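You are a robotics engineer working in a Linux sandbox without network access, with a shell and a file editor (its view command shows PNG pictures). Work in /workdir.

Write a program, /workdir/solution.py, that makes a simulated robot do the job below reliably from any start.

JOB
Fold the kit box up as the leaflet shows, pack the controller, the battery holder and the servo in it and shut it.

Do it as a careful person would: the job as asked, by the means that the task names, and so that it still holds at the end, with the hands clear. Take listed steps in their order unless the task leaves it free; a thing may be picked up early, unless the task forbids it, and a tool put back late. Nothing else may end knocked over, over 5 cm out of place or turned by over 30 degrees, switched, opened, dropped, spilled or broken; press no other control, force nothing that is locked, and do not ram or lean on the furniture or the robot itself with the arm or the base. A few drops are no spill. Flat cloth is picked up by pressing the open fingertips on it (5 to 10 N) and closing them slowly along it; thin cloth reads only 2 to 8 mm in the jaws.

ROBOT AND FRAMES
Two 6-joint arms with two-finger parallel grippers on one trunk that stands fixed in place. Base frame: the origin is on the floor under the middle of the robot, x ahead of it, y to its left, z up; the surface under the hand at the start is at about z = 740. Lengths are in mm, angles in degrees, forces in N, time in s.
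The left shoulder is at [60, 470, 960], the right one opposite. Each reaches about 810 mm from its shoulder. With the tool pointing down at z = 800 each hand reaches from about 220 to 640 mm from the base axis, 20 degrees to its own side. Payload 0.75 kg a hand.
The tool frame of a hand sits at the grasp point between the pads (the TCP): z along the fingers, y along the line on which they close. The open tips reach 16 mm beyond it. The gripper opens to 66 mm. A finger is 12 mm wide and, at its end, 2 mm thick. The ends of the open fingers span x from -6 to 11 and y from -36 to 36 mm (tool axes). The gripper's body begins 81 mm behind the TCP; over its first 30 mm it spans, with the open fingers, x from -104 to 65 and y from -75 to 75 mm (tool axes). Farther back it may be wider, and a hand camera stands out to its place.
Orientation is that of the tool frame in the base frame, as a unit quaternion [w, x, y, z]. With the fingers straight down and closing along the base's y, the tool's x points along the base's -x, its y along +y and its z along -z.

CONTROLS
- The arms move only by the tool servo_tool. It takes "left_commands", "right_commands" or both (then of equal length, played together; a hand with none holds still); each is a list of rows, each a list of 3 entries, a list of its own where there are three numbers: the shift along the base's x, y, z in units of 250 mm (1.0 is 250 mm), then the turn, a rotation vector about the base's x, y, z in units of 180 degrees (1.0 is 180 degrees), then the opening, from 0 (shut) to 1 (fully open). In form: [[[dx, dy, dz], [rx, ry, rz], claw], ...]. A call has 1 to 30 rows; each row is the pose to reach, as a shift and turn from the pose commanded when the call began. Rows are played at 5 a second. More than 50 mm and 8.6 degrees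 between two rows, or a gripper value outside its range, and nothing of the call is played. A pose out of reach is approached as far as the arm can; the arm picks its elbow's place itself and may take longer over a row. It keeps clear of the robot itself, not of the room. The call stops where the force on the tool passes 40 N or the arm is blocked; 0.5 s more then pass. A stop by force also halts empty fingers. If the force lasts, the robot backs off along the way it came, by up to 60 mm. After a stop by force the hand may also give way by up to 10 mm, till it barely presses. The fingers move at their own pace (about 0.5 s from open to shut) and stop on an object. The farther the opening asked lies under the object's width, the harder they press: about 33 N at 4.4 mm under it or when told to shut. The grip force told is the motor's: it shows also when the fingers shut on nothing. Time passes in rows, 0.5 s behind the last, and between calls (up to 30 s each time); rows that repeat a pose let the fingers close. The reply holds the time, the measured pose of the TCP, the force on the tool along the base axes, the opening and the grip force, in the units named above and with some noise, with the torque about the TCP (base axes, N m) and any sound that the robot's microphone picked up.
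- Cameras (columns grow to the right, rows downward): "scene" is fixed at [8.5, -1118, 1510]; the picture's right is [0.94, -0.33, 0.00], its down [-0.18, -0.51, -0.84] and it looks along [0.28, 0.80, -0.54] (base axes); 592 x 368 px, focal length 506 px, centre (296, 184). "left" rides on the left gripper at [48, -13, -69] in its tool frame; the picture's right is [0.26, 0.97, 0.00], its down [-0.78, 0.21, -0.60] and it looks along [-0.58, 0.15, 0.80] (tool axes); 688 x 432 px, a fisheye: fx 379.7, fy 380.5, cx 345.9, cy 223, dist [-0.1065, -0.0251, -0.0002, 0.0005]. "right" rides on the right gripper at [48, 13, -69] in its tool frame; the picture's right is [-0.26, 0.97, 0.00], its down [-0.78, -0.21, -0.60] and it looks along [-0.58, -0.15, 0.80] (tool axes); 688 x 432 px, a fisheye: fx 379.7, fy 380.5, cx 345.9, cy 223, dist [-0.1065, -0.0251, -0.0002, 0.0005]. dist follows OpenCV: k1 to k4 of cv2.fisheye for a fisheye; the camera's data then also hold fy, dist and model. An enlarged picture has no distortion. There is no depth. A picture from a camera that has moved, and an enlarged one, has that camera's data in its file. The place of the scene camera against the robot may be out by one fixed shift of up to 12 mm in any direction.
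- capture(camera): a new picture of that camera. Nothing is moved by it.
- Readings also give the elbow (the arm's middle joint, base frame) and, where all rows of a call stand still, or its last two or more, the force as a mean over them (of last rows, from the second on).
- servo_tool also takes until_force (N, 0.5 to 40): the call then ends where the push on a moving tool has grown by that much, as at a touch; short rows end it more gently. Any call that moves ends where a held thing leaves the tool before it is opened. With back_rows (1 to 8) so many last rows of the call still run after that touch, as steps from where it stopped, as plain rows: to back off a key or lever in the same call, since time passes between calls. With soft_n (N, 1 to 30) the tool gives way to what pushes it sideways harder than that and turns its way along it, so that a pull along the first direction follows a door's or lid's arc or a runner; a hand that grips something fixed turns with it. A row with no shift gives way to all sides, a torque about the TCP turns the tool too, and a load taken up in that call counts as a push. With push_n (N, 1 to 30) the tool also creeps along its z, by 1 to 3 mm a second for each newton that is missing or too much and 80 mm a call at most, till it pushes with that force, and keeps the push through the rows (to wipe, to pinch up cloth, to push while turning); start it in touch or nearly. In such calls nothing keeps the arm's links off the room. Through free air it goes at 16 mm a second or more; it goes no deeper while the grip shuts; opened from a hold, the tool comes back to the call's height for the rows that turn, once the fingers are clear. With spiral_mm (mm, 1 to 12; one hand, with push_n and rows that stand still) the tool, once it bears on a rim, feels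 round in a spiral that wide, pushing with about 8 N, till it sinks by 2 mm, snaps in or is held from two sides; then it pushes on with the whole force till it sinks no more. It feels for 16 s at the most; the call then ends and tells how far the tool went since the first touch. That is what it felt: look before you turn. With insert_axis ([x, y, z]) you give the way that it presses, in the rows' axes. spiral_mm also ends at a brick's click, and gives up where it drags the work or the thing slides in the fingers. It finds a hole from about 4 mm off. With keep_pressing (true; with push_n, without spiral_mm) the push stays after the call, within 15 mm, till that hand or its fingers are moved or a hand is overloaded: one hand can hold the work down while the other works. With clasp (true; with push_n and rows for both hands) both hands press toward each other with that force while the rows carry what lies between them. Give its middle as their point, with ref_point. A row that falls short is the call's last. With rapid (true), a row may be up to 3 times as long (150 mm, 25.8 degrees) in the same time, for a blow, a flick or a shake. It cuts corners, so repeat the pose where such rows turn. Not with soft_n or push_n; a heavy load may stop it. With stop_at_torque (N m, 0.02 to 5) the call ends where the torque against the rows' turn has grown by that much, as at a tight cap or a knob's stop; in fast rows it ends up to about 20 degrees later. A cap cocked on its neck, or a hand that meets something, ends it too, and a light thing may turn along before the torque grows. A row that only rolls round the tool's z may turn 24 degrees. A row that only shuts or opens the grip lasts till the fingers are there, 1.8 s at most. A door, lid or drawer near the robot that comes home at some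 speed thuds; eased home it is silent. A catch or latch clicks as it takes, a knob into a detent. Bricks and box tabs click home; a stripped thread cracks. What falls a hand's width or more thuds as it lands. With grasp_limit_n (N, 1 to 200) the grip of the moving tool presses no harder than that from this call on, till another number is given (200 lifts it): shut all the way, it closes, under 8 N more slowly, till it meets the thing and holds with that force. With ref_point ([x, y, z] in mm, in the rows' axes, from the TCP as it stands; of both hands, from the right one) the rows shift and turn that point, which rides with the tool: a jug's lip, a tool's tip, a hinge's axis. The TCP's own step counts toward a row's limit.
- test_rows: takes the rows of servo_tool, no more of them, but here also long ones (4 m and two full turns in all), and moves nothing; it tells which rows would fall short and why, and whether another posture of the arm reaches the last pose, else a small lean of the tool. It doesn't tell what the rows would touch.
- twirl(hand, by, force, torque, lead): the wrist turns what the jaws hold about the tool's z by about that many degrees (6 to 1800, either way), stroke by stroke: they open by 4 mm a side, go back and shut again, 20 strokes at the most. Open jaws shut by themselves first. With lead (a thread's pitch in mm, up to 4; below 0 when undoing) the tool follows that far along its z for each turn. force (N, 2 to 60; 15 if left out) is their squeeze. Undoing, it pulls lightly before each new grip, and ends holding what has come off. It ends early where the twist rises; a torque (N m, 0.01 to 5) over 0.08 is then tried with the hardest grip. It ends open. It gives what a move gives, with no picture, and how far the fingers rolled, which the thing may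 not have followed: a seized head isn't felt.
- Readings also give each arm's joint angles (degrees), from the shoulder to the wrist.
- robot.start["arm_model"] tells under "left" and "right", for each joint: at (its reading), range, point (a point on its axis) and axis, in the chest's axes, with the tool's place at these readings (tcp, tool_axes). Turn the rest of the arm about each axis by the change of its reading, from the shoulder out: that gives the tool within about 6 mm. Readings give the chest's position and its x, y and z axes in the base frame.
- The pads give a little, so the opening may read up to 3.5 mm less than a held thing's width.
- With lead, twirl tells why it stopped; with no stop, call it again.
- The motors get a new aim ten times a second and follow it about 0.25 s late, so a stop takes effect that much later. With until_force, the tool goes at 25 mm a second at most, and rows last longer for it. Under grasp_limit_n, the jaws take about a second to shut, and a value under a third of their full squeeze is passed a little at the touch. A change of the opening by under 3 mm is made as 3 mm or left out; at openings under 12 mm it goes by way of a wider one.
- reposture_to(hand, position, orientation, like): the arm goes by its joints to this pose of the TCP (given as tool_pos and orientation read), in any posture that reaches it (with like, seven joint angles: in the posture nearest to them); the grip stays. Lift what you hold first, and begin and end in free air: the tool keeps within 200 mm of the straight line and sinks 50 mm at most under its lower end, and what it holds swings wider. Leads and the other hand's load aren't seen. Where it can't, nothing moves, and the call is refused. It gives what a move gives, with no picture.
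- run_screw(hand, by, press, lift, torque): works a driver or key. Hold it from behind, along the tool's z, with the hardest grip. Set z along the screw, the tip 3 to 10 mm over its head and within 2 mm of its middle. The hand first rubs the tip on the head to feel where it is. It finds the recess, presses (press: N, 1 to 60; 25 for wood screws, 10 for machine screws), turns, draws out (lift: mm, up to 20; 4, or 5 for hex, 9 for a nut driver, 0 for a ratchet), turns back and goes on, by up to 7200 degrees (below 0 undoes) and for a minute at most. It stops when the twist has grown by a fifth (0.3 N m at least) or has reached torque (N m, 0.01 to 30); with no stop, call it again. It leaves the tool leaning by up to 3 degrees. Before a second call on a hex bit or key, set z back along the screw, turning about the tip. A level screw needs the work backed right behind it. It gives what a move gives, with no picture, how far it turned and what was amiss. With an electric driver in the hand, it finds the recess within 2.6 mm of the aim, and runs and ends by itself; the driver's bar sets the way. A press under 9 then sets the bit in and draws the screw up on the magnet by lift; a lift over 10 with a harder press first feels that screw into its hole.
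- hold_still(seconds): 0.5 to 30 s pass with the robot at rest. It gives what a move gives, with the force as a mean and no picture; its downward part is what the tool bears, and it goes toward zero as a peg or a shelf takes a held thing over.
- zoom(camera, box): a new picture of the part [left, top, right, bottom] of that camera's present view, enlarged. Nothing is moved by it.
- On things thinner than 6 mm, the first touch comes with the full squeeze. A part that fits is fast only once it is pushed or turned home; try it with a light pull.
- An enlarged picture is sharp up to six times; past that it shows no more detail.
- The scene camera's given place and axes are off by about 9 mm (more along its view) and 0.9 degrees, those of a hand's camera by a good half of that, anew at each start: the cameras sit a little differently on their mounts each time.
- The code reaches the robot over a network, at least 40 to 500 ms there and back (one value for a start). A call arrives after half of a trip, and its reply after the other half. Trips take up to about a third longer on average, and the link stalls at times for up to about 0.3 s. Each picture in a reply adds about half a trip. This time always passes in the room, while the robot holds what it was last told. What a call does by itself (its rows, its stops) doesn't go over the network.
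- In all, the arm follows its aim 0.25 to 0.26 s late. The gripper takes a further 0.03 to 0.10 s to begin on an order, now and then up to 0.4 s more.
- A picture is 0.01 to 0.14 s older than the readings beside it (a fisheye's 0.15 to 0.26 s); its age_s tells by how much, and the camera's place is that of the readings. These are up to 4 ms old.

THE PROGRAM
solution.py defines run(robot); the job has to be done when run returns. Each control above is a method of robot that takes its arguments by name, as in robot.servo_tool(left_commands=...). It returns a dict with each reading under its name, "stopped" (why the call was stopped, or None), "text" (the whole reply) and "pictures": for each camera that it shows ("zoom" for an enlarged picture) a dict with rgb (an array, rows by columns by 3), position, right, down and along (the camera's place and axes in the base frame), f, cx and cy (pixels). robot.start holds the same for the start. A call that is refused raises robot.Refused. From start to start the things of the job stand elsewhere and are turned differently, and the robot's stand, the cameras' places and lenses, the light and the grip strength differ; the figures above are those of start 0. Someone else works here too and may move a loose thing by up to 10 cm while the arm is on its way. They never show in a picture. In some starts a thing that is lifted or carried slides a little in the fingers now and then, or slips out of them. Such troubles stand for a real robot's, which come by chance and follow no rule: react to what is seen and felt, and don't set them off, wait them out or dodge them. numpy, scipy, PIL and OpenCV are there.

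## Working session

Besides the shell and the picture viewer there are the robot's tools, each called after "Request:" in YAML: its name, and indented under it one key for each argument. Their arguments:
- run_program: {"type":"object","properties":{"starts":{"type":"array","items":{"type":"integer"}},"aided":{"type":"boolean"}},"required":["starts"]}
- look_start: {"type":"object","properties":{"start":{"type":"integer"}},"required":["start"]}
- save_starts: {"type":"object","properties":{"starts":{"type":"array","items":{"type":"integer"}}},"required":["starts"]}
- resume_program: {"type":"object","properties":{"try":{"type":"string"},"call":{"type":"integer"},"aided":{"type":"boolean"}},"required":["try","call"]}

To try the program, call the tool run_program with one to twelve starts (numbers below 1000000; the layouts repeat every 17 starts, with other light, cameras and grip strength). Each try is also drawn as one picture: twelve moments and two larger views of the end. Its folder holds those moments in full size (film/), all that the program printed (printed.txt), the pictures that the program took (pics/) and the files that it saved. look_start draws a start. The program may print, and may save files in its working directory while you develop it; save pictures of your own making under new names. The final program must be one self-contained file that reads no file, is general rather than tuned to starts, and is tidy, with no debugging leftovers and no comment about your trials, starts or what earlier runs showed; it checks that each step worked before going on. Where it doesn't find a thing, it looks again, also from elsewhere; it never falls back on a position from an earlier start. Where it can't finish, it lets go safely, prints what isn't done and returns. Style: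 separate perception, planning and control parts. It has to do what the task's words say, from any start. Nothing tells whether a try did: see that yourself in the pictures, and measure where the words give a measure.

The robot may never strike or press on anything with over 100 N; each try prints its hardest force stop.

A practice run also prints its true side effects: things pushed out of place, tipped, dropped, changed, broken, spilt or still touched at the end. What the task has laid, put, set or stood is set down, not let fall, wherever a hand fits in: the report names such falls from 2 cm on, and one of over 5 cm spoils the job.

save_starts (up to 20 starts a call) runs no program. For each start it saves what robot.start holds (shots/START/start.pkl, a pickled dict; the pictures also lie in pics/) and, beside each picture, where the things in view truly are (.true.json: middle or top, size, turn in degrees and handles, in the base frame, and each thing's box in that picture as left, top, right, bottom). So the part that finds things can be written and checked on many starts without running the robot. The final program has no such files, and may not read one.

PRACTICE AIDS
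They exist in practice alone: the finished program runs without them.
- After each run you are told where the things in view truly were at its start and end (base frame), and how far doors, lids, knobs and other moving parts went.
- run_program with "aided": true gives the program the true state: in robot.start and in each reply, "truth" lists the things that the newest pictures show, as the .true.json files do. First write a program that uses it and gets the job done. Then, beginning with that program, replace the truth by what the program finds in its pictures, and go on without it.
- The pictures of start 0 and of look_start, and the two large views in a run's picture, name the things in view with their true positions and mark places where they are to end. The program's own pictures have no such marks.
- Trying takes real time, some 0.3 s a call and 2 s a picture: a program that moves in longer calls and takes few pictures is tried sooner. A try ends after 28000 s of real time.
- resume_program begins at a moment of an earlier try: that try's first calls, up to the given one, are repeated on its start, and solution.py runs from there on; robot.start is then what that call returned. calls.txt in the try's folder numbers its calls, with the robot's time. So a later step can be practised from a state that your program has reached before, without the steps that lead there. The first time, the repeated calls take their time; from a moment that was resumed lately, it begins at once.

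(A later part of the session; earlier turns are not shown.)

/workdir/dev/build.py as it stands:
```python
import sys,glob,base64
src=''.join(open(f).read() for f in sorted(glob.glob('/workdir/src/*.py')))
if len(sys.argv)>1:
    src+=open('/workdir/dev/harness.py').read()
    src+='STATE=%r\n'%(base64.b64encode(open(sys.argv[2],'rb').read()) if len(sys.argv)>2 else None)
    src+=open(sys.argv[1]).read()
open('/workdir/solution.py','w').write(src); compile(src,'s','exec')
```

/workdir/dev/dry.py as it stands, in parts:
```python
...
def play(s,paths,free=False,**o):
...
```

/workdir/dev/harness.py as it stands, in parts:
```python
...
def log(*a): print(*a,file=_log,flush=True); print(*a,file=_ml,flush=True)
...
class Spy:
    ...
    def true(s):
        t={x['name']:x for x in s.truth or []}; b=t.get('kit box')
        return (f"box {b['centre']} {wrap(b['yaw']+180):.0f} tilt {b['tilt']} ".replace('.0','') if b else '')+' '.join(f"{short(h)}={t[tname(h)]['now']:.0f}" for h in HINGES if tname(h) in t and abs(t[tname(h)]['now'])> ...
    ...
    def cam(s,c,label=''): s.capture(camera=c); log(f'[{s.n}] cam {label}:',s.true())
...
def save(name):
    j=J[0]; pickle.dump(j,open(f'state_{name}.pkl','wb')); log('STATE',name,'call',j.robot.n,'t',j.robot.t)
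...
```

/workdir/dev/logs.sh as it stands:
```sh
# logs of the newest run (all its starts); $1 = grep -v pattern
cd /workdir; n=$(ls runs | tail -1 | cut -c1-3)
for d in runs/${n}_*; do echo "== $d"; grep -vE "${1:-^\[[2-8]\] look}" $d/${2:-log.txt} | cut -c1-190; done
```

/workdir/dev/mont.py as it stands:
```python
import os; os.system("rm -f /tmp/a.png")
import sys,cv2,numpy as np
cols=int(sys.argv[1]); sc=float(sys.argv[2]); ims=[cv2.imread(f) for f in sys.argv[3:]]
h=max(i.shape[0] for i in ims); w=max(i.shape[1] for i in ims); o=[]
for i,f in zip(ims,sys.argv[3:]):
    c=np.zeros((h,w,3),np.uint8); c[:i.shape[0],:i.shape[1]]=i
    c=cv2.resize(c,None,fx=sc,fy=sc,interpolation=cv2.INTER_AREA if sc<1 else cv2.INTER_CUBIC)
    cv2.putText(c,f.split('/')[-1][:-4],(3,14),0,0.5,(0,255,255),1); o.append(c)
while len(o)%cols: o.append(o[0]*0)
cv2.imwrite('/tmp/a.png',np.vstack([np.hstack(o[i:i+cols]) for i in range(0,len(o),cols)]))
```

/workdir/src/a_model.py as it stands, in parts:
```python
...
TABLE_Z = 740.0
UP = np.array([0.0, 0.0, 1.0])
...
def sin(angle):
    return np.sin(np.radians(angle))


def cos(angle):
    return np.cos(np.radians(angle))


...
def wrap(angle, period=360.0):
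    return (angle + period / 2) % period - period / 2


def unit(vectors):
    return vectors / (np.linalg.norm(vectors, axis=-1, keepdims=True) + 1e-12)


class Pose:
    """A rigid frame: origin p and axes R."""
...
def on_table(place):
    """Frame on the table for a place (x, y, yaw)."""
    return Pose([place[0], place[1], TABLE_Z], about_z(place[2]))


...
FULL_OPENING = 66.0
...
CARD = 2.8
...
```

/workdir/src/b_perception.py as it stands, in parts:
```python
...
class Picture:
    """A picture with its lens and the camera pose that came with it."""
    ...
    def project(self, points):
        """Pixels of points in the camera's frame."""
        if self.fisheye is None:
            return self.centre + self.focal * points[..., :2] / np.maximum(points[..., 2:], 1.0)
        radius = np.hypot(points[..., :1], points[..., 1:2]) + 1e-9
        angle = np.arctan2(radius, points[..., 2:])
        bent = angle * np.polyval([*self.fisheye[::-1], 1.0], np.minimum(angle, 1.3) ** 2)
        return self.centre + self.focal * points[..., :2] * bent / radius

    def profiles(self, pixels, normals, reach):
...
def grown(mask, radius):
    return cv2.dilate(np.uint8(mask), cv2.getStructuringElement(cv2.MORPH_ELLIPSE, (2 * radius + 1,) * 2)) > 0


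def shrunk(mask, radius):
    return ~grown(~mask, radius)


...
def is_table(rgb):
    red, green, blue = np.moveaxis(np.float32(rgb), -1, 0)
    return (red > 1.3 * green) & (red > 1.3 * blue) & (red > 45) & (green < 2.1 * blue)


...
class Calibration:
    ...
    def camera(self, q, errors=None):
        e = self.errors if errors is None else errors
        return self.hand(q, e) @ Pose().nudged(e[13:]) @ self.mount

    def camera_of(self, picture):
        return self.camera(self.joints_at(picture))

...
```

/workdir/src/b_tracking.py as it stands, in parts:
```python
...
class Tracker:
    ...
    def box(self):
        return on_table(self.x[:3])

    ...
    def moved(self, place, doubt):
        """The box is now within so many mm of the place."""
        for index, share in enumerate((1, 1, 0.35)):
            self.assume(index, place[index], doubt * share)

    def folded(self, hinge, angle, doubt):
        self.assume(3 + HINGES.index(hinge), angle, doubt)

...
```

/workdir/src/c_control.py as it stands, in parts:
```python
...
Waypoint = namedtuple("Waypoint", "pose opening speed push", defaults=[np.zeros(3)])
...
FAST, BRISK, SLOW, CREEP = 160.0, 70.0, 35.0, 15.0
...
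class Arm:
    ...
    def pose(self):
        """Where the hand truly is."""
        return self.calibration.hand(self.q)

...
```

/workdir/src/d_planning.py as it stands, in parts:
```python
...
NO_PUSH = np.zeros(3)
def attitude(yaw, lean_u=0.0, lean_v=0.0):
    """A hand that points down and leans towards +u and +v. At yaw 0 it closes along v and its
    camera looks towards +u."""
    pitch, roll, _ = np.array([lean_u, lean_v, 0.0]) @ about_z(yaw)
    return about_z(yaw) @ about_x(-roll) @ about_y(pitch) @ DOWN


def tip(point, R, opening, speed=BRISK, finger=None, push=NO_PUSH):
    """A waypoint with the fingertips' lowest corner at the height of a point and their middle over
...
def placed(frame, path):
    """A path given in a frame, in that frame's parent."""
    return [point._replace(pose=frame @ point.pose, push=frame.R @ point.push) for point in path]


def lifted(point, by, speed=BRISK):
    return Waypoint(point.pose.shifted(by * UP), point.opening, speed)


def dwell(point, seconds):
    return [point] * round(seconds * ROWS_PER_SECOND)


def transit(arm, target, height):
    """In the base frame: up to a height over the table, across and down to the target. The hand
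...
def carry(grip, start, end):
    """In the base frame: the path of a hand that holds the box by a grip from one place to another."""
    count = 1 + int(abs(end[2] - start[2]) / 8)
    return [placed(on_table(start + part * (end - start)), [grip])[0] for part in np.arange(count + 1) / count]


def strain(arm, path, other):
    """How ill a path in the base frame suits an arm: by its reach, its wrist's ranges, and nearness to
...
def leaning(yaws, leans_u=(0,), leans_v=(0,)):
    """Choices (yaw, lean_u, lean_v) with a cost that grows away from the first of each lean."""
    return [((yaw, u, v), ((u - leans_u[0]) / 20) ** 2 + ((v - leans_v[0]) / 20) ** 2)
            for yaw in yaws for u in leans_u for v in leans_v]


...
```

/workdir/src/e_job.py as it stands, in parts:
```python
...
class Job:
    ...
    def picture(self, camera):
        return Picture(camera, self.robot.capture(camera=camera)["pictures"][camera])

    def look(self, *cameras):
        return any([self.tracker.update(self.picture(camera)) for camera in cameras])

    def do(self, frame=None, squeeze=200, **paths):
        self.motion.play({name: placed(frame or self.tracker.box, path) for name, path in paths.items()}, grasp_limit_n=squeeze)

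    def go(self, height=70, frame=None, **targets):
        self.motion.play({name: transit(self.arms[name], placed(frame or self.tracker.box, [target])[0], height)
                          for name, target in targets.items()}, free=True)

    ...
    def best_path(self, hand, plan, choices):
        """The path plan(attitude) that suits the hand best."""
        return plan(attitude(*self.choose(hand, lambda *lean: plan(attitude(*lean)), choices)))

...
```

Request:
resume_program:
  try: "042_start14"
  call: 93
  aided: true

```text
start 14: the program ran to its end; ended at 241 s after 12 calls; force stops 0; side effects: none; picture: runs/043_start14/film.png
truly, at the start (base frame, mm): kit box middle [388.0, -5.0, 741.0], turned 162.0 degrees; controller middle [630.0, 164.0, 750.0], turned 20.0 degrees; kit box inside top [388.0, -7.0, 743.0], turned 162.0 degrees; battery holder middle [434.0, 233.0, 750.0], turned -120.0 degrees; servo middle [321.0, 323.0, 750.0], turned 115.0 degrees; kit box back wall middle [354.0, -112.0, 741.0], turned to -0.0 degrees (shut 90.0, open 0.0); kit box right side middle [277.0, 31.0, 741.0], turned to 0.0 degrees (shut 90.0, open 0.0); kit box right back ear middle [243.0, -76.0, 741.0], turned to 0.0 degrees (shut 90.0, open 0.0); kit box front wall middle [422.0, 102.0, 741.0], turned to -0.0 degrees (shut 90.0, open 0.0); kit box left side middle [500.0, -41.0, 741.0], turned to 0.0 degrees (shut 90.0, open 0.0); kit box left back ear middle [466.0, -147.0, 741.0], turned to 0.0 degrees (shut 90.0, open 0.0); kit box right front ear middle [311.0, 138.0, 741.0], turned to -0.0 degrees (shut 90.0, open 0.0); kit box wall top middle [431.0, 130.0, 741.0], turned to -0.0 degrees (shut 90.0, open 0.0); kit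 box lid middle [321.0, -214.0, 741.0], turned to 0.0 degrees (shut 90.0, open 0.0); kit box inner wall middle [440.0, 157.0, 741.0], turned to -0.0 degrees (shut 90.0, open 0.0); kit box left front ear middle [534.0, 67.0, 741.0], turned to -0.0 degrees (shut 90.0, open 0.0)
truly, at the end (base frame, mm): kit box middle [403.0, -60.0, 741.0], turned 176.0 degrees; controller middle [630.0, 164.0, 750.0], turned 20.0 degrees; battery holder middle [434.0, 233.0, 750.0], turned -120.0 degrees; servo middle [321.0, 323.0, 750.0], turned 115.0 degrees; kit box lid middle [386.0, -278.0, 757.0], turned to -1.8 degrees (shut 90.0, open 0.0); kit box back wall middle [394.0, -172.0, 745.0], turned to 8.0 degrees (shut 90.0, open 0.0); kit box right back ear middle [334.0, -139.0, 767.0], turned to 89.7 degrees (shut 90.0, open 0.0); kit box right lid wing middle [279.0, -273.0, 758.0], turned to 0.3 degrees (shut 90.0, open 0.0); kit box left back ear middle [459.0, -148.0, 767.0], turned to 90.5 degrees (shut 90.0, open 0.0); kit box left lid wing middle [492.0, -290.0, 758.0], turned to 0.1 degrees (shut 90.0, open 0.0); kit box lid flap middle [378.0, -380.0, 769.0], turned to -0.0 degrees (shut 90.0, open 0.0); kit box right side middle [312.0, -53.0, 767.0], turned to 90.2 degrees (shut 90.0, open 0.0); kit box left side middle [494.0, -68.0, 767.0], turned to 89.9 degrees (shut 90.0, open 0.0); kit box wall top middle [409.0, 23.0, 792.0], turned to 91.4 degrees (shut 90.0, open 0.0); kit box inner wall middle [409.0, 19.0, 767.0], turned to 87.8 degrees (shut 90.0, open 0.0); leaflet middle [700.0, -183.0, 873.0], turned -81.0 degrees
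truly, parts that move: kit box back wall turns from 90 (shut) to 0 (open) degrees: -0 at the start, -0 to 8.7 on the way, 8 at the end; kit box right side turns from 90 (shut) to 0 (open) degrees: 0 at the start, 0 to 90.2 on the way, 90.2 at the end; kit box right back ear turns from 90 (shut) to 0 (open) degrees: 0 at the start, 0 to 89.9 on the way, 89.7 at the end; kit box front wall turns from 90 (shut) to 0 (open) degrees: -0 at the start, -0 to 90.1 on the way, 89.4 at the end; kit box left side turns from 90 (shut) to 0 (open) degrees: 0 at the start, 0 to 90.2 on the way, 89.9 at the end; kit box left back ear turns from 90 (shut) to 0 (open) degrees: 0 at the start, 0 to 90.8 on the way, 90.5 at the end; kit box right front ear turns from 90 (shut) to 0 (open) degrees: -0 at the start, -0 to -0 on the way, -0 at the end; kit box wall top turns from 90 (shut) to 0 (open) degrees: -0 at the start, -0 to 91.4 on the way, 91.4 at the end
```

```bash
cd /workdir && sh dev/logs.sh 'cam' moves.txt; cd dev; python3 mont.py 2 1.2 $(ls ../runs/043_start14/c*.jpg)
```

```text
== runs/043_start14
  94 t228 l~ [-20 285 149] e [ 0.7 -0.8 -0.6] F [11 -8 -3] w65.8 0N
  96 t230 l~ [181 244  73] e [-1.5 -1.9  1.2] F [-19   9   4] w65.8 0N
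  98 t233 l~ [  0 299  60] e [1.3 1.4 0.4] F [11 -6 -7] w65.8 0N
  100 t235 l~ [-118  378   57] e [-0.4 -1.6 -2.7] F [12 -7 -6] w65.8 0N
  102 t238 l~ [-103  386   50] e [-0.3  0.8  0.5] F [-11   4   3] w65.8 0N
  104 t241 l~ [-103  376   41] e [-0.5  0.4  0.7] F [-7  5  4] w65.8 0N
```

View /tmp/a.png

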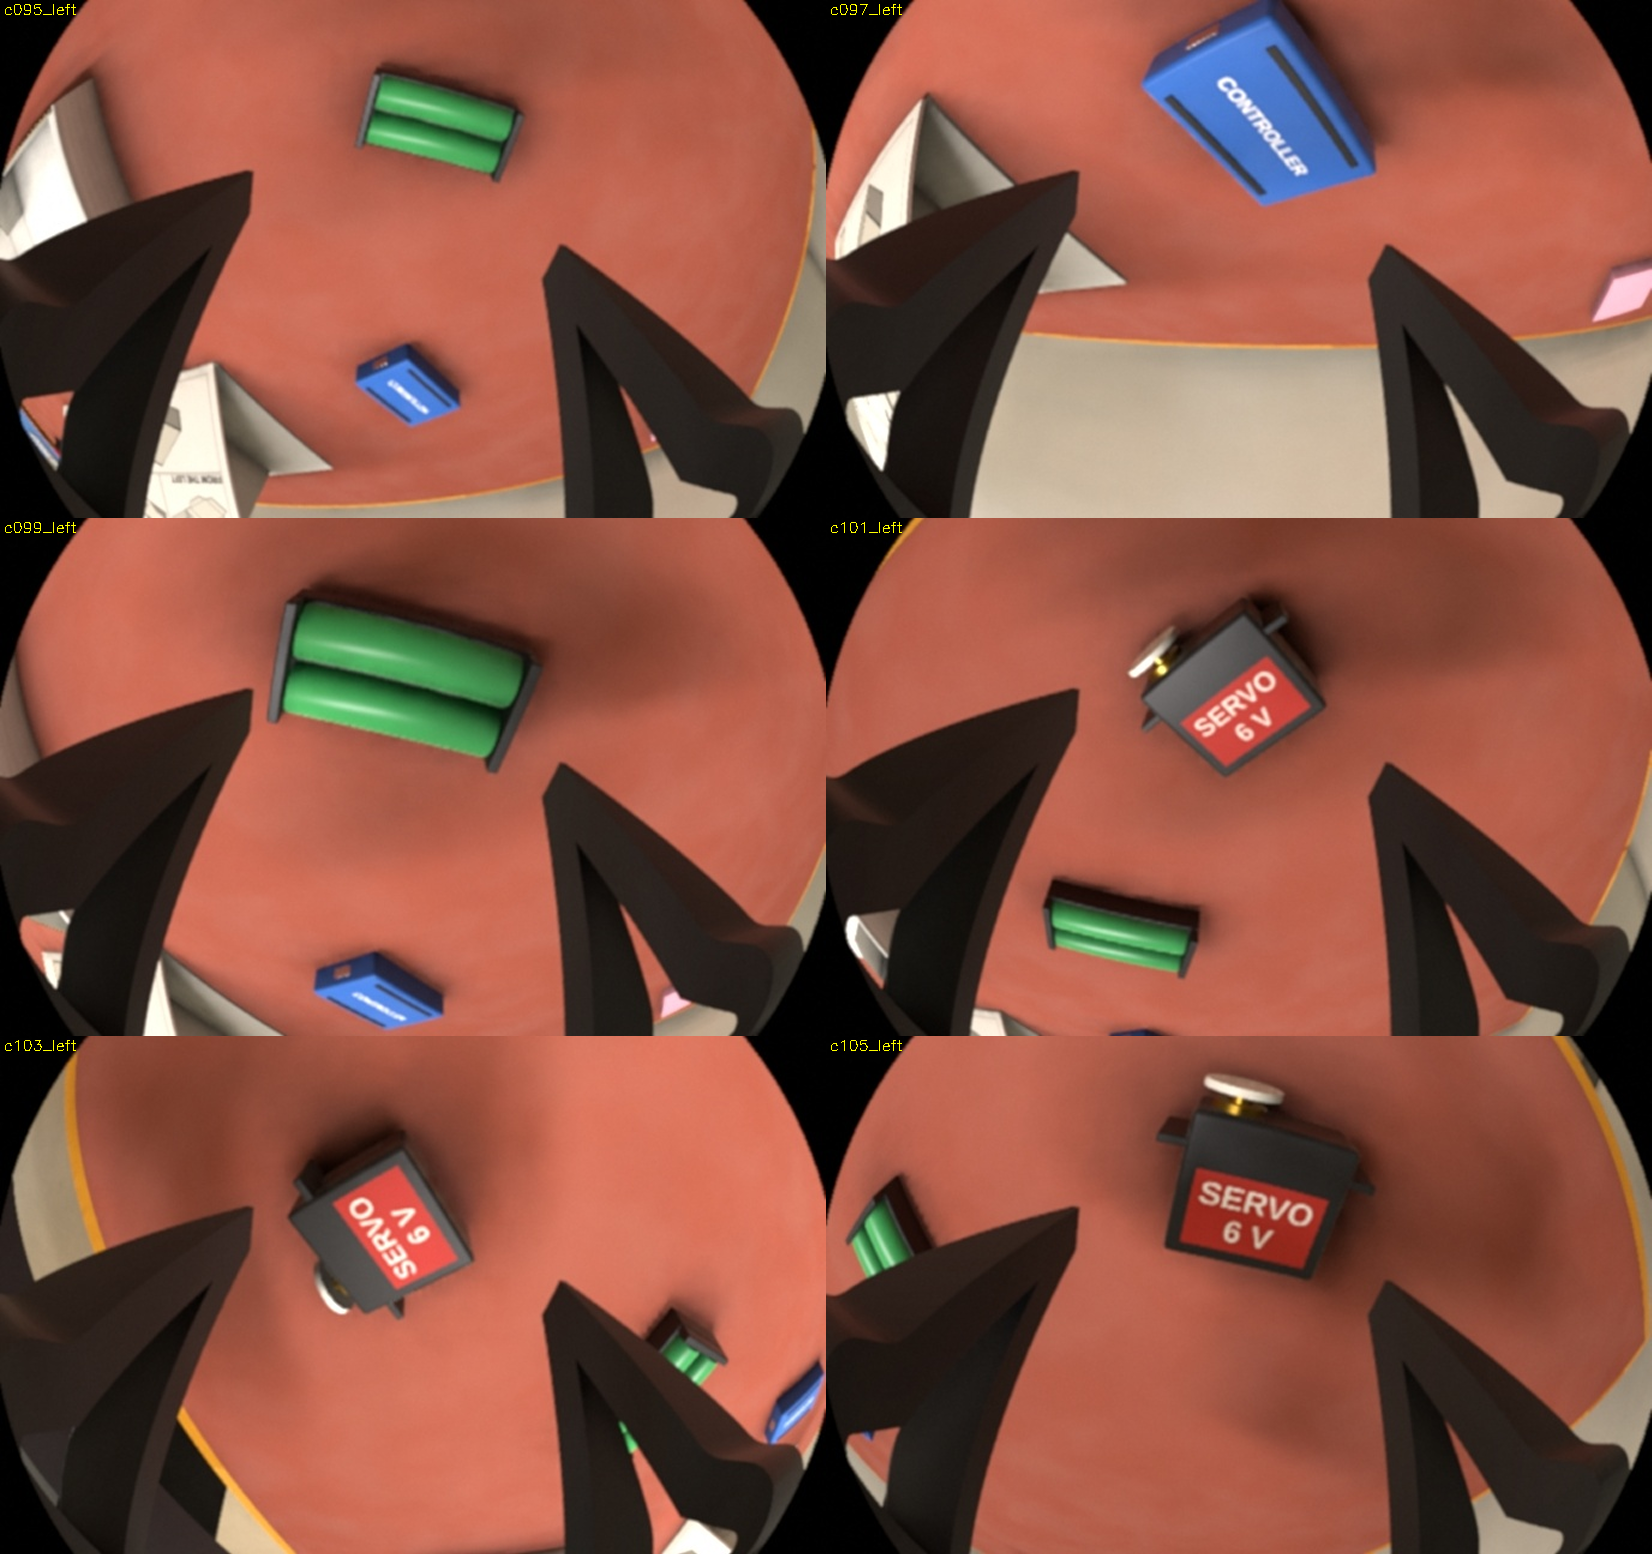

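```bash
cd /workdir && python3 - <<'E'
import re
p='src/b_perception.py'; s=open(p).read()
s=s.replace('''        angle = np.arctan2(radius, points[..., 2:])
        bent = angle * np.polyval([*self.fisheye[::-1], 1.0], np.minimum(angle, 1.3) ** 2)
        return self.centre + self.focal * points[..., :2] * bent / radius
''','''        return self.centre + self.focal * points[..., :2] * self.bent(np.arctan2(radius, points[..., 2:])) / radius

    def bent(self, angle):
        return angle * np.polyval([*self.fisheye[::-1], 1.0], np.minimum(angle, 1.3) ** 2)

    def on_level(self, camera, pixels, height):
        """Where the rays of a hand camera's pixels meet the level at a height over the table."""
        flat, angles = (pixels - self.centre) / self.focal, np.linspace(0, 1.3, 200)
        angle = np.interp(np.linalg.norm(flat, axis=1), self.bent(angles), angles)[:, None]
        rays = np.hstack([unit(flat) * np.sin(angle), np.cos(angle)]) @ camera.R.T
        return (camera.p + rays * (TABLE_Z + height - camera.p[2]) / np.minimum(rays[:, 2:], -0.05))[:, :2]
''')
open(p,'w').write(s)
E
cat > src/b_things.py <<'E'


# ----------------------------------------------------------------------------------------
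# Perception: the three parts, each found by a coloured rectangular mark on it
# ----------------------------------------------------------------------------------------

def blue_body(rgb):
    return (rgb[..., 2] > 1.5 * rgb[..., 0]) & (rgb[..., 2] > rgb[..., 0] + 18)


def green_cells(rgb):
    return shrunk(grown(rgb[..., 1] > 1.2 * np.maximum(rgb[..., 0], rgb[..., 2]) + 8, 8), 8)


def red_label(rgb):
    """Bright patches that hold both a red deeper than the table's and white print."""
    table = np.median(rgb[is_table(rgb)], axis=0) if is_table(rgb).any() else np.full(3, 255.0)
    patch = cv2.connectedComponents(np.uint8((rgb[..., 0] > 0.62 * table[0]) & (rgb[..., 0] > 1.2 * rgb[..., 1])), connectivity=4)[1]
    deep, printed = rgb[..., 0] / (rgb[..., 1] + 1) > 1.15 * table[0] / table[1], rgb[..., 2] > 0.55 * rgb[..., 0]
    shares = [np.bincount(patch.ravel(), mask.ravel()) / np.bincount(patch.ravel()) for mask in (deep, printed)]
    return (patch > 0) & ((shares[0] > 0.1) & (shares[1] > 0.05))[patch]


Part = namedtuple("Part", "mark levels size width")
PARTS = {"controller": Part(blue_body, (3, 20), (74, 50), 50),
         "battery holder": Part(green_cells, (16, 16), (66, 34), 40),
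         "servo": Part(red_label, (20, 20), (18, 33), 40)}


def find_part(picture, camera, part):
    """The part's place (x, y, yaw), if its whole mark shows; it is gripped across that yaw."""
    best = (8.0, None)
    for contour in cv2.findContours(np.uint8(part.mark(picture.smooth)), cv2.RETR_LIST, cv2.CHAIN_APPROX_NONE)[0]:
        if len(contour) < 40:
            continue
        low, high = (cv2.convexHull(np.float32(picture.on_level(camera, contour[:, 0], level))) for level in part.levels)
        area, outline = cv2.intersectConvexConvex(low, high) if np.ptp(part.levels) else (cv2.contourArea(low), low)
        if area < 0.6 * np.prod(part.size):
            continue
        centre, size, yaw = cv2.minAreaRect(outline)
        for sides, turned in ((size, yaw), (size[::-1], yaw + 90)):
            misfit = np.abs(np.subtract(sides, part.size)).max()
            if misfit < best[0] and area > 0.8 * np.prod(size):
                best = (misfit, np.array([*centre, wrap(turned, 180)]))
                find_part.sides=sides
    return best[1]
E
cat dev/core.py; cd dev; cat > parts1.py <<'E'
from core import *
import json,glob
def test(tag,p,cam,T):
    o=tag
    for name,part in PARTS.items():
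        f=find_part(p,cam,part); t=[t for t in T if t['name']==name]
        if f is None: o+=f' | {name[:4]} '+('MISSED' if t else 'hidden').ljust(30); continue
        if not t: o+=f' | {name[:4]} FALSE? {f.round()}'; continue
        t=t[0]; d=(f[:2]-t['centre'][:2]); 
        o+=f" | {name[:4]} {d[0]:5.1f} {d[1]:5.1f} {wrap(f[2]-t['yaw']+90*(name=='servo'),180):5.1f} ({find_part.sides[0]:.1f} {find_part.sides[1]:.1f}) "
    print(o)
if len(sys.argv)<2:
  ims=[]
  for n in range(17):
    S=pickle.load(open(f'/workdir/shots/{n}/start.pkl','rb')); p=Picture('left',S['pictures']['left'])
    T=json.load(open(glob.glob(f'/workdir/shots/{n}/pics/*left.true.json')[0]))['things']
    test(f'{n:3d}',p,p.told,T)
for run in sys.argv[1:]:
    R=load(run)
    for n,c,d,T in R['pics']:
        if c=='left': p=Picture(c,d); test(f'{run[-8:]} {n:3d}',p,R['cal'][c].camera_of(p),T)
E
python3 parts1.py; cat v2.py | head -20
```

```text
import glob,pickle,sys,types
for f in sorted(glob.glob('/workdir/src/*.py')): exec(compile(open(f).read(),f,'exec'))
sys.modules['kit']=sys.modules[__name__]
np.set_printoptions(precision=2,suppress=True,linewidth=200,floatmode='fixed')
import os; os.system('rm -f /tmp/a.png')
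  0 | cont MISSED                         | batt -30.8  20.2  -1.6 (65.9 34.7)  | serv -14.8  20.4  -2.6 (23.1 34.6) 
  1 | cont MISSED                         | batt MISSED                         | serv MISSED                        
  2 | cont MISSED                         | batt   2.9 -29.7  -1.4 (72.0 38.7)  | serv MISSED                        
  3 | cont MISSED                         | batt  -4.6 -29.9  -0.8 (72.7 41.2)  | serv MISSED                        
  4 | cont  -0.2  -9.1  -0.8 (71.9 44.1)  | batt   2.4  -5.7  -0.0 (68.5 36.3)  | serv MISSED                        
  5 | cont MISSED                         | batt  13.6  -6.3  -1.1 (69.9 36.1)  | serv   5.5  -2.5  -2.6 (23.3 36.2) 
  6 | cont -18.9  -1.2  -0.5 (67.6 42.9)  | batt -11.8   2.2  -0.3 (67.5 36.0)  | serv  -3.0   6.3  -1.5 (20.8 33.2) 
  7 | cont MISSED                         | batt  -2.9 -11.5   2.0 (68.8 36.5)  | serv MISSED                        
  8 | cont  -0.7 -17.8  -1.8 (67.8 46.6)  | batt  -1.7 -12.9  -1.1 (68.2 36.1)  | serv MISSED                        
  9 | cont MISSED                         | batt MISSED                         | serv MISSED                        
 10 | cont MISSED                         | batt   4.0  14.3   1.2 (72.0 37.6)  | serv MISSED                        
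 11 | cont  -4.1  -4.9   2.5 (68.1 46.1)  | batt  -5.4   4.0   2.4 (66.2 34.8)  | serv MISSED                        
 12 | cont -13.6 -15.6  -1.5 (70.4 45.9)  | batt MISSED                         | serv  -1.7  -5.9  -1.5 (23.6 35.6) 
 13 | cont MISSED                         | batt MISSED                         | serv MISSED                        
 14 | cont  47.6 -15.1  -4.1 (78.5 47.2)  | batt  29.3  -0.2  -3.5 (73.8 38.7)  | serv  36.5   7.1  -1.1 (23.8 35.7) 
 15 | cont MISSED                         | batt -44.9   1.4   0.4 (73.6 37.3)  | serv MISSED                        
 16 | cont  21.4  -0.9  -1.3 (71.8 44.1)  | batt  19.8   0.7   0.0 (71.4 39.0)  | serv MISSED                        
from core import *
import time,json
for st in range(17):
    S=pickle.load(open(f'/workdir/shots/{st}/start.pkl','rb')); P={n:Picture(n,d) for n,d in S['pictures'].items()}
    cal={n:Calibration(n,S) for n in SIDES}; seat=[cal[n].seat_camera(P[n]) for n in SIDES]; T=Tracker(cal)
    t0=time.time(); pl=locate_box(P['scene'],P['scene'].told,T.angles,(360,-100),np.arange(-180,180,6)); t1=time.time()
    b=json.load(open(f'/workdir/shots/{st}/pics/000_scene.true.json'))['things'][0]; tr=np.r_[b['centre'][:2],wrap(b['yaw']+180)]
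    T.moved(pl,30); o=[]
    for n in ('right','left'): o.append((T.update(P[n]),T.sighting.count,round(float(T.sighting.support),2)))
    print(st,seat,'%.1f'%(t1-t0),(pl-tr).round(),o,(T.place-tr).round())
```

```bash
cd /workdir/dev; cat >> core.py <<'E'
def load(run): return pickle.load(open(glob.glob(f'/workdir/runs/{run}*/rec.pkl')[0],'rb'))
E
python3 parts1.py 043; cat > t.py <<'E'
from core import *
import json,glob
rows=[]
for n in range(17):
    S=pickle.load(open(f'/workdir/shots/{n}/start.pkl','rb')); p=Picture('left',S['pictures']['left'])
    T=json.load(open(glob.glob(f'/workdir/shots/{n}/pics/*left.true.json')[0]))['things']; r=[]
    for name,part in PARTS.items():
        t=[t for t in T if t['name']==name]; im=np.zeros((200,200,3),np.uint8)
        if t:
            b=t[0]['box']; c=((b[0]+b[2])//2,(b[1]+b[3])//2)
            crop=lambda a:cv2.resize(np.pad(a,((50,50),(50,50))+((0,0),)*(a.ndim-2))[c[1]:c[1]+100,c[0]:c[0]+100],None,fx=2,fy=2,interpolation=cv2.INTER_NEAREST)
            im=crop(S['pictures']['left']['rgb'][...,::-1].copy()); m=crop(np.uint8(part.mark(p.smooth)))
            cv2.drawContours(im,cv2.findContours(m,cv2.RETR_LIST,1)[0],-1,(0,255,255),1)
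        cv2.putText(im,str(n),(3,14),0,0.5,(0,255,255),1); r.append(im)
    rows.append(np.hstack(r))
rows.append(rows[0]*0)
cv2.imwrite('/tmp/a.png',np.vstack([np.hstack(rows[i:i+3]) for i in range(0,18,3)]))
E
python3 t.py
```

```text
043  95 | cont -11.4   7.4   0.7 (66.9 43.5)  | batt  -8.1   6.1   0.3 (69.1 36.2)  | serv MISSED                        
043  97 | cont -10.3   7.6  -0.2 (67.7 44.5)  | batt MISSED                         | serv hidden                        
043  99 | cont MISSED                         | batt  -8.3   5.8  -0.1 (69.4 36.3)  | serv MISSED                        
043 101 | cont MISSED                         | batt  -9.8   5.7   0.2 (69.9 41.4)  | serv   1.1   6.1   0.5 (21.4 33.2) 
043 103 | cont MISSED                         | batt MISSED                         | serv   1.8   5.7   0.3 (21.3 33.2) 
043 105 | cont MISSED                         | batt MISSED                         | serv   0.8   5.8   0.8 (20.3 32.3) Traceback (most recent call last):
  File "/workdir/dev/t.py", line 12, in <module>
    im=crop(S['pictures']['left']['rgb'][...,::-1].copy()); m=crop(np.uint8(part.mark(p.smooth)))
  File "/workdir/dev/t.py", line 11, in <lambda>
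    crop=lambda a:cv2.resize(np.pad(a,((50,50),(50,50))+((0,0),)*(a.ndim-2))[c[1]:c[1]+100,c[0]:c[0]+100],None,fx=2,fy=2,interpolation=cv2.INTER_NEAREST)
                  ~~~~~~~~~~^^^^^^^^^^^^^^^^^^^^^^^^^^^^^^^^^^^^^^^^^^^^^^^^^^^^^^^^^^^^^^^^^^^^^^^^^^^^^^^^^^^^^^^^^^^^^^^^^^^^^^^^^^^^^^^^^^^^^^^^^^^^^
cv2.error: OpenCV(4.12.0) /io/opencv/modules/imgproc/src/resize.cpp:4208: error: (-215:Assertion failed) !ssize.empty() in function 'resize'
```

View /tmp/a.png

```text
The path /tmp/a.png does not exist. Please provide a valid path.
```

```bash
cd /workdir/dev; sed -i 's/c=((b\[0\]+b\[2\])\/\/2,(b\[1\]+b\[3\])\/\/2)/c=np.clip(((b[0]+b[2])\/\/2,(b[1]+b[3])\/\/2),0,(687,431))/' t.py; python3 t.py
```

```text
(no output)
```

View /tmp/a.png

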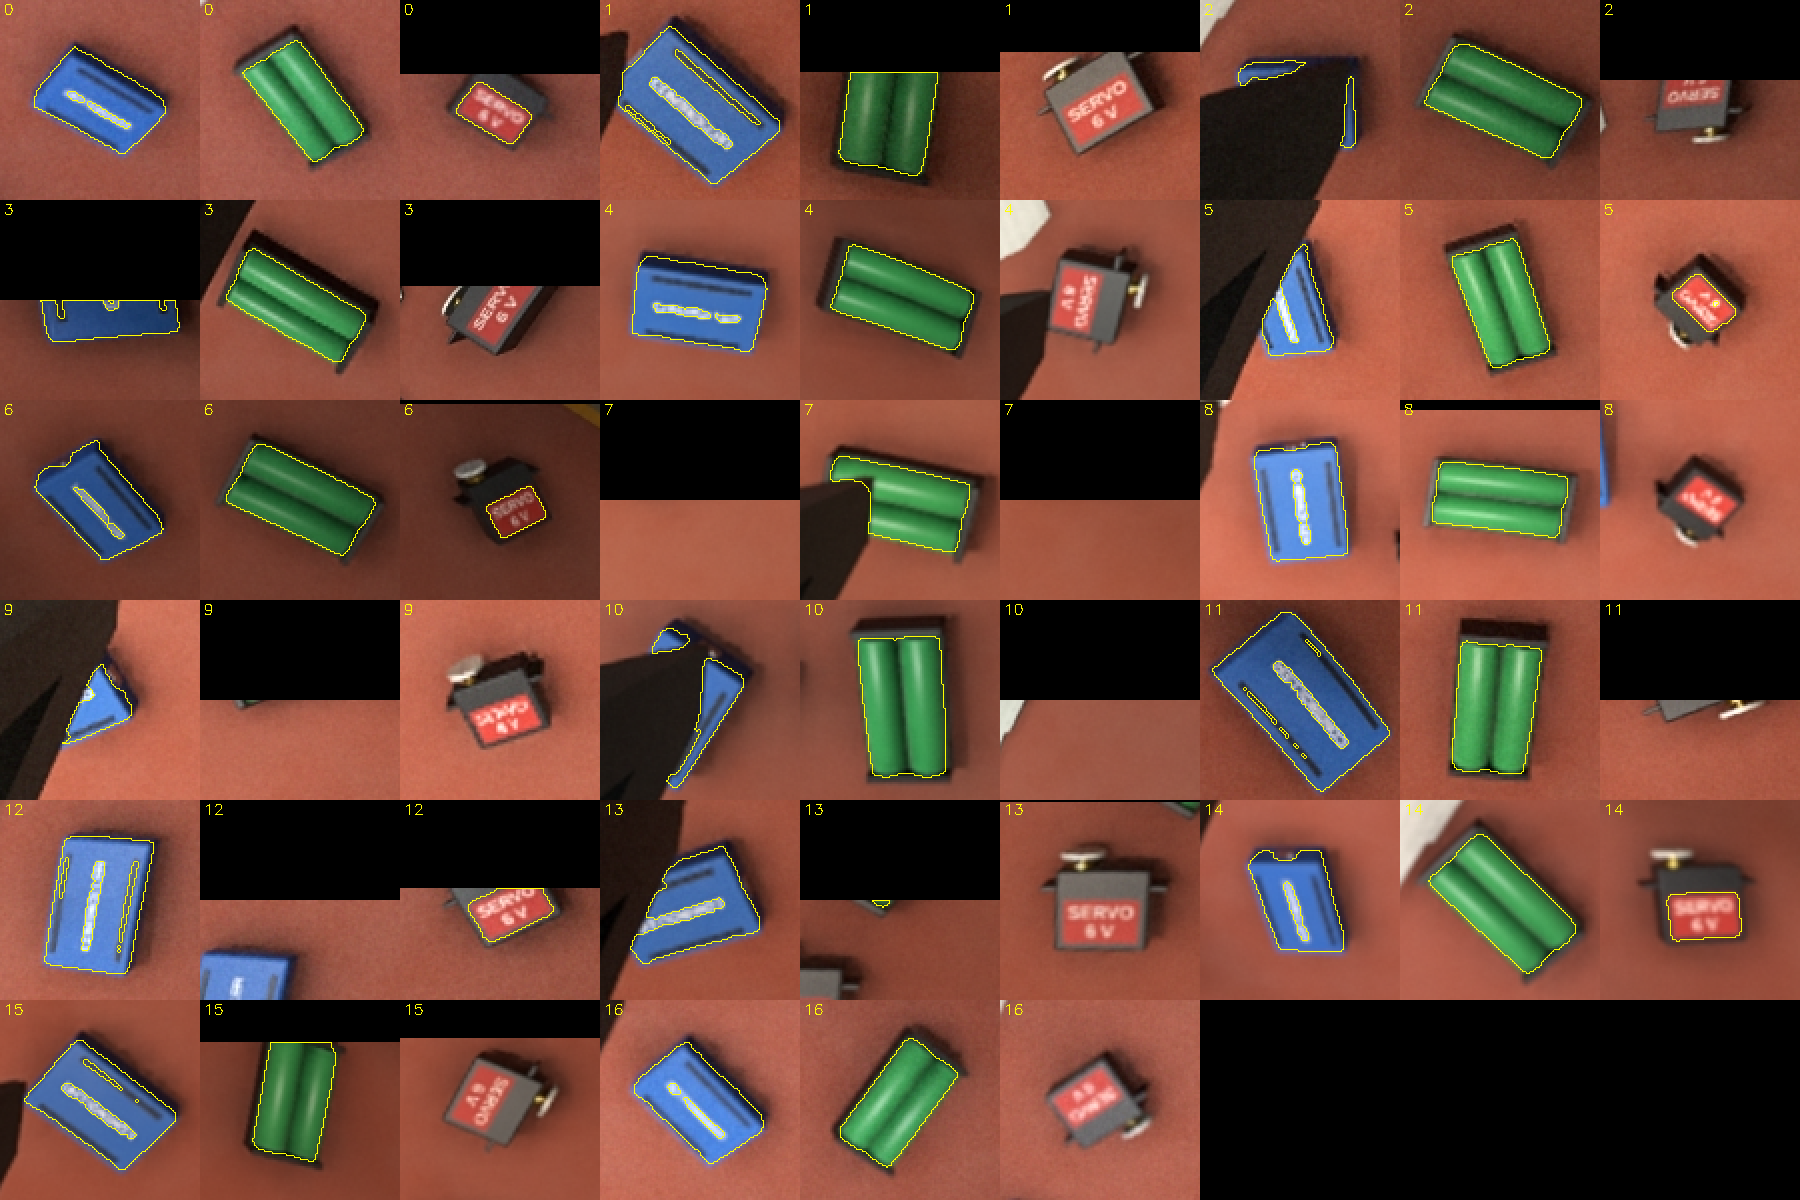

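```bash
cd /workdir && cat > src/b_things.py <<'E'


# ----------------------------------------------------------------------------------------
# Perception: the three parts, each found by a coloured rectangle on its top
# ----------------------------------------------------------------------------------------

def blue_top(rgb):
    blue = (rgb[..., 2] > 1.4 * rgb[..., 0]) & (rgb[..., 2] > rgb[..., 0] + 25)
    return [blue & (rgb[..., 2] > 0.62 * cv2.dilate(rgb[..., 2] * blue, np.ones((41, 41))))]


def green_cells(rgb):
    return [shrunk(grown(rgb[..., 1] > 1.2 * np.maximum(rgb[..., 0], rgb[..., 2]) + 8, 8), 8)]


def red_label(rgb):
    """Red with white print on it, at several levels: only a narrow dark rim parts it from the table."""
    lit = np.where(rgb[..., 0] > 1.1 * rgb[..., 1], rgb[..., 0] - 0.4 * rgb[..., 1], 0)
    return [lit > level for level in (140, 120, 103, 88, 75, 63, 52)]


Part = namedtuple("Part", "masks level size width")
PARTS = {"controller": Part(blue_top, 20, (73, 49), 50),
         "battery holder": Part(green_cells, 16, (69, 36), 40),
         "servo": Part(red_label, 20, (21, 33), 40)}


def find_part(picture, camera, part):
    """The part's place (x, y, yaw), if its whole mark shows; it is gripped across that yaw."""
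    best = (1.0, None)
    for mask in part.masks(picture.smooth):
        contours, nesting = cv2.findContours(np.uint8(mask), cv2.RETR_CCOMP, cv2.CHAIN_APPROX_NONE)
        for k, contour in enumerate(contours):
            if len(contour) < 40 or nesting[0, k, 3] >= 0:
                continue
            outline = np.float32(picture.on_level(camera, contour[:, 0], part.level))
            centre, size, yaw = cv2.minAreaRect(outline)
            tolerance = 2.0 + np.linalg.norm([*centre, TABLE_Z] - camera.p) / 100
            for sides, turned in ((size, yaw), (size[::-1], yaw + 90)):
                misfit = np.abs(np.subtract(sides, part.size)).max() / tolerance
                if misfit < best[0] and cv2.contourArea(outline) > 0.8 * np.prod(size):
                    best = (misfit, np.array([*centre, wrap(turned, 180)]))
                    find_part.sides=sides
    return best[1]
E
cd dev; sed -i "s/^    test(f'{n:3d}',p,p.told,T)/    cal={k:Calibration(k,S) for k in SIDES}; cal['left'].seat_camera(p); K=Tracker(cal); b=json.load(open(glob.glob(f'\/workdir\/shots\/{n}\/pics\/*scene.true.json')[0]))['things'][0]; K.moved(np.r_[b['centre'][:2],wrap(b['yaw']+180)],5); ok=K.update(p); test(f'{n:3d}{int(ok)}',p,cal['left'].camera_of(p),T)/" parts1.py; python3 parts1.py;  python3 parts1.py 043
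```

```text
  01 | cont  12.7 -10.1  -2.7 (73.5 47.4)  | batt  13.5  -1.6  -2.8 (69.2 37.0)  | serv  23.1   0.1  -2.3 (21.4 33.4) 
  11 | cont  -0.1   0.2  -0.7 (72.5 47.1)  | batt MISSED                         | serv   8.0   7.2  -0.7 (21.0 33.2) 
  21 | cont MISSED                         | batt  -5.5   1.8   0.4 (68.6 36.4)  | serv  -7.8   0.8  -5.9 (15.9 35.3) 
  30 | cont MISSED                         | batt   0.1 -19.3  -0.5 (71.2 40.4)  | serv   1.8  -8.1  -1.6 (21.7 31.2) 
  41 | cont   0.2  -2.4  -0.5 (72.1 47.8)  | batt   1.3   1.1   0.4 (69.8 36.9)  | serv   0.3  -9.2  -0.9 (20.5 32.6) 
  51 | cont MISSED                         | batt  -3.6  -1.8   0.1 (69.6 36.5)  | serv -11.6   3.8  -0.7 (20.5 33.0) 
  61 | cont  -4.4  -0.1   0.9 (72.5 45.8)  | batt  -0.5   2.3  -0.2 (68.5 36.7)  | serv   6.2   8.3  -1.0 (21.2 33.6) 
  71 | cont MISSED                         | batt MISSED                         | serv MISSED                        
  81 | cont  -1.2  -3.0  -0.6 (71.9 47.5)  | batt   0.6  -1.7   0.1 (68.3 36.1)  | serv  -6.7  -0.2  -1.2 (21.1 32.0) 
  91 | cont MISSED                         | batt MISSED                         | serv   0.5   6.2   0.4 (21.2 32.9) 
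 101 | cont MISSED                         | batt   3.2  -1.6  -0.2 (70.1 37.1)  | serv MISSED                        
 111 | cont  -5.5  -0.7   1.4 (74.0 48.7)  | batt  -2.2   2.5   0.8 (69.8 36.4)  | serv MISSED                        
 121 | cont  -1.4   1.9  -0.4 (71.7 48.1)  | batt MISSED                         | serv   6.2   8.5  -0.0 (21.1 33.2) 
 131 | cont MISSED                         | batt MISSED                         | serv   6.6  -0.7  -4.8 (21.5 32.7) 
 141 | cont  -8.3   0.8  -0.2 (71.6 47.4)  | batt  -6.3   0.9   0.3 (69.4 36.6)  | serv   1.7   1.8   1.4 (21.0 32.9) 
 151 | cont  -2.7   2.5   1.1 (72.1 46.7)  | batt  -2.8   2.1  -0.4 (73.8 37.4)  | serv  -2.5  -5.1   0.0 (21.5 33.4) 
 161 | cont  -1.9  -0.6  -0.2 (73.2 46.7)  | batt   0.1  -1.7  -0.2 (70.5 38.3)  | serv  -6.4  -6.3   1.4 (21.6 33.6) 
043  95 | cont -13.8   8.0   0.8 (71.6 46.6)  | batt  -8.1   6.1   0.3 (69.1 36.2)  | serv MISSED                        
043  97 | cont -11.3   8.5   0.9 (69.7 46.1)  | batt MISSED                         | serv hidden                        
043  99 | cont -16.6   9.2   1.0 (70.9 46.1)  | batt  -8.3   5.8  -0.1 (69.4 36.3)  | serv MISSED                        
043 101 | cont MISSED                         | batt MISSED                         | serv   1.2   6.1   0.6 (21.0 32.9) 
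043 103 | cont MISSED                         | batt MISSED                         | serv   1.6   5.7   0.8 (20.9 32.8) 
043 105 | cont MISSED                         | batt MISSED                         | serv   0.8   5.9   0.7 (21.0 33.0) 
```

```bash
cd /workdir && sed -i 's/Part(blue_top, 20, (73, 49), 50)/Part(blue_top, 20, (72, 47), 50)/' src/b_things.py && cat >> src/d_planning.py <<'E'


WALL_V, WALL_THICKNESS = 83.0, 8.4


def hold_front(R):
    """The fingers come down on both faces of the double front wall and shut."""
    grip = tip((0, WALL_V, 25), R, 36)
    return [lifted(grip, 42), grip] + dwell(grip._replace(opening=0), 0.8)


def let_go(grip, opening, height=45):
    loose = grip._replace(opening=opening, push=NO_PUSH)
    return dwell(loose, 0.4) + [lifted(loose, height)]


PACKING = {"controller": (0, -41, 0), "battery holder": (-35, 27, 0), "servo": (42, 27, 0)}
GRIP_CHOICES = [((yaw, pitch, roll), (pitch / 25) ** 2 + (roll / 6) ** 2)
                for yaw in (0, 180) for pitch in (0, 12, -12, 24, -24, 35, -35) for roll in (0, 7, -7, 14, -14, 20, -20)]


def part_grip(yaw, pitch, roll):
    """In a part's frame: the open hand round it."""
    return tip((0, 0, 6 - abs(roll) / 5), attitude(yaw, pitch, roll), FULL_OPENING, SLOW)


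def view_of(grip):
    """From where the camera shows all that is to be gripped."""
    return Waypoint(grip.pose @ Pose([15, 0, -75]), FULL_OPENING, FAST)
E
cat > dev/exp.py <<'E'
def move_box(j,station):
    path=j.best_path('left',hold_front,leaning((0,),(-10,0,-20,-30)))
    j.go(left=path[0]); j.look('left'); j.do(left=path)
    j.motion.play({'left':carry(lifted(path[-1],2),j.tracker.place,np.array(station,float))})
    j.tracker.moved(station,6); j.do(left=let_go(path[-1],50)); j.look('left')
def see(j,name):
    p=j.picture('left'); f=find_part(p,j.calibrations['left'].camera_of(p),PARTS[name]); log(name,f); return f
def pack(j,name,place):
    L=j.arms['left']; idle=Waypoint(j.arms['right'].goal,66,FAST)
    spot=j.tracker.box@Pose([*PACKING[name][:2],CARD])
    def cost(c):
        g=part_grip(*c[0]); return c[1]+strain(L,placed(on_table(place),[g]),idle)*.5+strain(L,placed(spot,[g]),idle)*.2
    c=min(GRIP_CHOICES,key=cost)[0]; log(c); g=part_grip(*c)
    j.go(75,on_table(place),left=view_of(g)); place=see(j,name); F=on_table(place)
    shut=g._replace(opening=0)
    j.do(F,20,left=[lifted(g,25,FAST),g]+dwell(shut,1.0))
    held=Waypoint(Pose([*g.pose.p[:2],L.pose.p[2]-TABLE_Z],g.pose.R),0,SLOW)
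    j.motion.play({'left':transit(L,placed(spot,[lifted(held,62)])[0],72)},free=True); j.robot.cam('left')
    j.do(spot,20,left=[lifted(held,6),held._replace(push=-2*UP),held._replace(push=-2*UP)]+let_go(held,PARTS[name].width+8,70))
    j.look('left')
    log([(t['name'],t['centre'],t['yaw']) for t in j.robot.truth if t['name'] in PARTS])
def exp(j,r):
    for h in ('far back ear','near back ear','top','inner'): j.tracker.folded(h,90,1)
    move_box(j,(400,70,-4))
    pack(j,'battery holder',np.array([426,239,60.])); pack(j,'servo',np.array([322,329,25.]));  pack(j,'controller',np.array([619,172,20.]))
    save('packed')
    move_box(j,(405,175,-4)); save('lid')
E
python3 dev/build.py dev/exp.py runs/042_start14/state_tray.pkl
```

```text
(no output)
```

Request:
resume_program:
  try: "042_start14"
  call: 93
  aided: true

```text
start 14: the program ran to its end; ended at 288 s after 33 calls; force stops 0; side effects: none; picture: runs/044_start14/film.png
truly, at the start (base frame, mm): kit box middle [388.0, -5.0, 741.0], turned 162.0 degrees; controller middle [630.0, 164.0, 750.0], turned 20.0 degrees; kit box inside top [388.0, -7.0, 743.0], turned 162.0 degrees; battery holder middle [434.0, 233.0, 750.0], turned -120.0 degrees; servo middle [321.0, 323.0, 750.0], turned 115.0 degrees; kit box back wall middle [354.0, -112.0, 741.0], turned to -0.0 degrees (shut 90.0, open 0.0); kit box right side middle [277.0, 31.0, 741.0], turned to 0.0 degrees (shut 90.0, open 0.0); kit box right back ear middle [243.0, -76.0, 741.0], turned to 0.0 degrees (shut 90.0, open 0.0); kit box front wall middle [422.0, 102.0, 741.0], turned to -0.0 degrees (shut 90.0, open 0.0); kit box left side middle [500.0, -41.0, 741.0], turned to 0.0 degrees (shut 90.0, open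 0.0); kit box left back ear middle [466.0, -147.0, 741.0], turned to 0.0 degrees (shut 90.0, open 0.0); kit box right front ear middle [311.0, 138.0, 741.0], turned to -0.0 degrees (shut 90.0, open 0.0); kit box wall top middle [431.0, 130.0, 741.0], turned to -0.0 degrees (shut 90.0, open 0.0); kit box lid middle [321.0, -214.0, 741.0], turned to 0.0 degrees (shut 90.0, open 0.0); kit box inner wall middle [440.0, 157.0, 741.0], turned to -0.0 degrees (shut 90.0, open 0.0); kit box left front ear middle [534.0, 67.0, 741.0], turned to -0.0 degrees (shut 90.0, open 0.0)
truly, at the end (base frame, mm): kit box middle [410.0, 166.0, 741.0], turned 175.0 degrees; controller middle [417.0, 123.0, 753.0], turned -3.0 degrees; kit box inside top [410.0, 164.0, 743.0], turned 175.0 degrees; battery holder middle [375.0, 207.0, 753.0], turned 176.0 degrees; servo middle [447.0, 198.0, 753.0], turned 85.0 degrees; kit box wall top middle [417.0, 249.0, 793.0], turned to 90.4 degrees (shut 90.0, open 0.0); kit box front wall middle [417.0, 252.0, 767.0], turned to 89.4 degrees (shut 90.0, open 0.0); kit box inner wall middle [417.0, 245.0, 767.0], turned to 88.8 degrees (shut 90.0, open 0.0); kit box right front ear middle [355.0, 254.0, 767.0], turned to 89.6 degrees (shut 90.0, open 0.0); kit box lid flap middle [385.0, -154.0, 768.0], turned to -0.0 degrees (shut 90.0, open 0.0); kit box right side middle [319.0, 173.0, 767.0], turned to 90.2 degrees (shut 90.0, open 0.0); kit box left side middle [502.0, 158.0, 767.0], turned to 89.9 degrees (shut 90.0, open 0.0); kit box right back ear middle [341.0, 87.0, 767.0], turned to 89.6 degrees (shut 90.0, open 0.0); kit box left back ear middle [467.0, 78.0, 767.0], turned to 90.4 degrees (shut 90.0, open 0.0); kit box lid middle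 [393.0, -52.0, 757.0], turned to -2.1 degrees (shut 90.0, open 0.0); kit box back wall middle [402.0, 54.0, 745.0], turned to 8.2 degrees (shut 90.0, open 0.0)
truly, parts that move: kit box back wall turns from 90 (shut) to 0 (open) degrees: -0 at the start, -0 to 8.7 on the way, 8.2 at the end; kit box right side turns from 90 (shut) to 0 (open) degrees: 0 at the start, 0 to 90.2 on the way, 90.2 at the end; kit box right back ear turns from 90 (shut) to 0 (open) degrees: 0 at the start, 0 to 89.7 on the way, 89.6 at the end; kit box front wall turns from 90 (shut) to 0 (open) degrees: -0 at the start, -0 to 89.9 on the way, 89.4 at the end; kit box left side turns from 90 (shut) to 0 (open) degrees: 0 at the start, 0 to 89.9 on the way, 89.9 at the end; kit box left back ear turns from 90 (shut) to 0 (open) degrees: 0 at the start, 0 to 90.5 on the way, 90.4 at the end; kit box right front ear turns from 90 (shut) to 0 (open) degrees: -0 at the start, -0 to 89.6 on the way, 89.6 at the end; kit box wall top turns from 90 (shut) to 0 (open) degrees: -0 at the start, -0 to 91.6 on the way, 90.4 at the end
```

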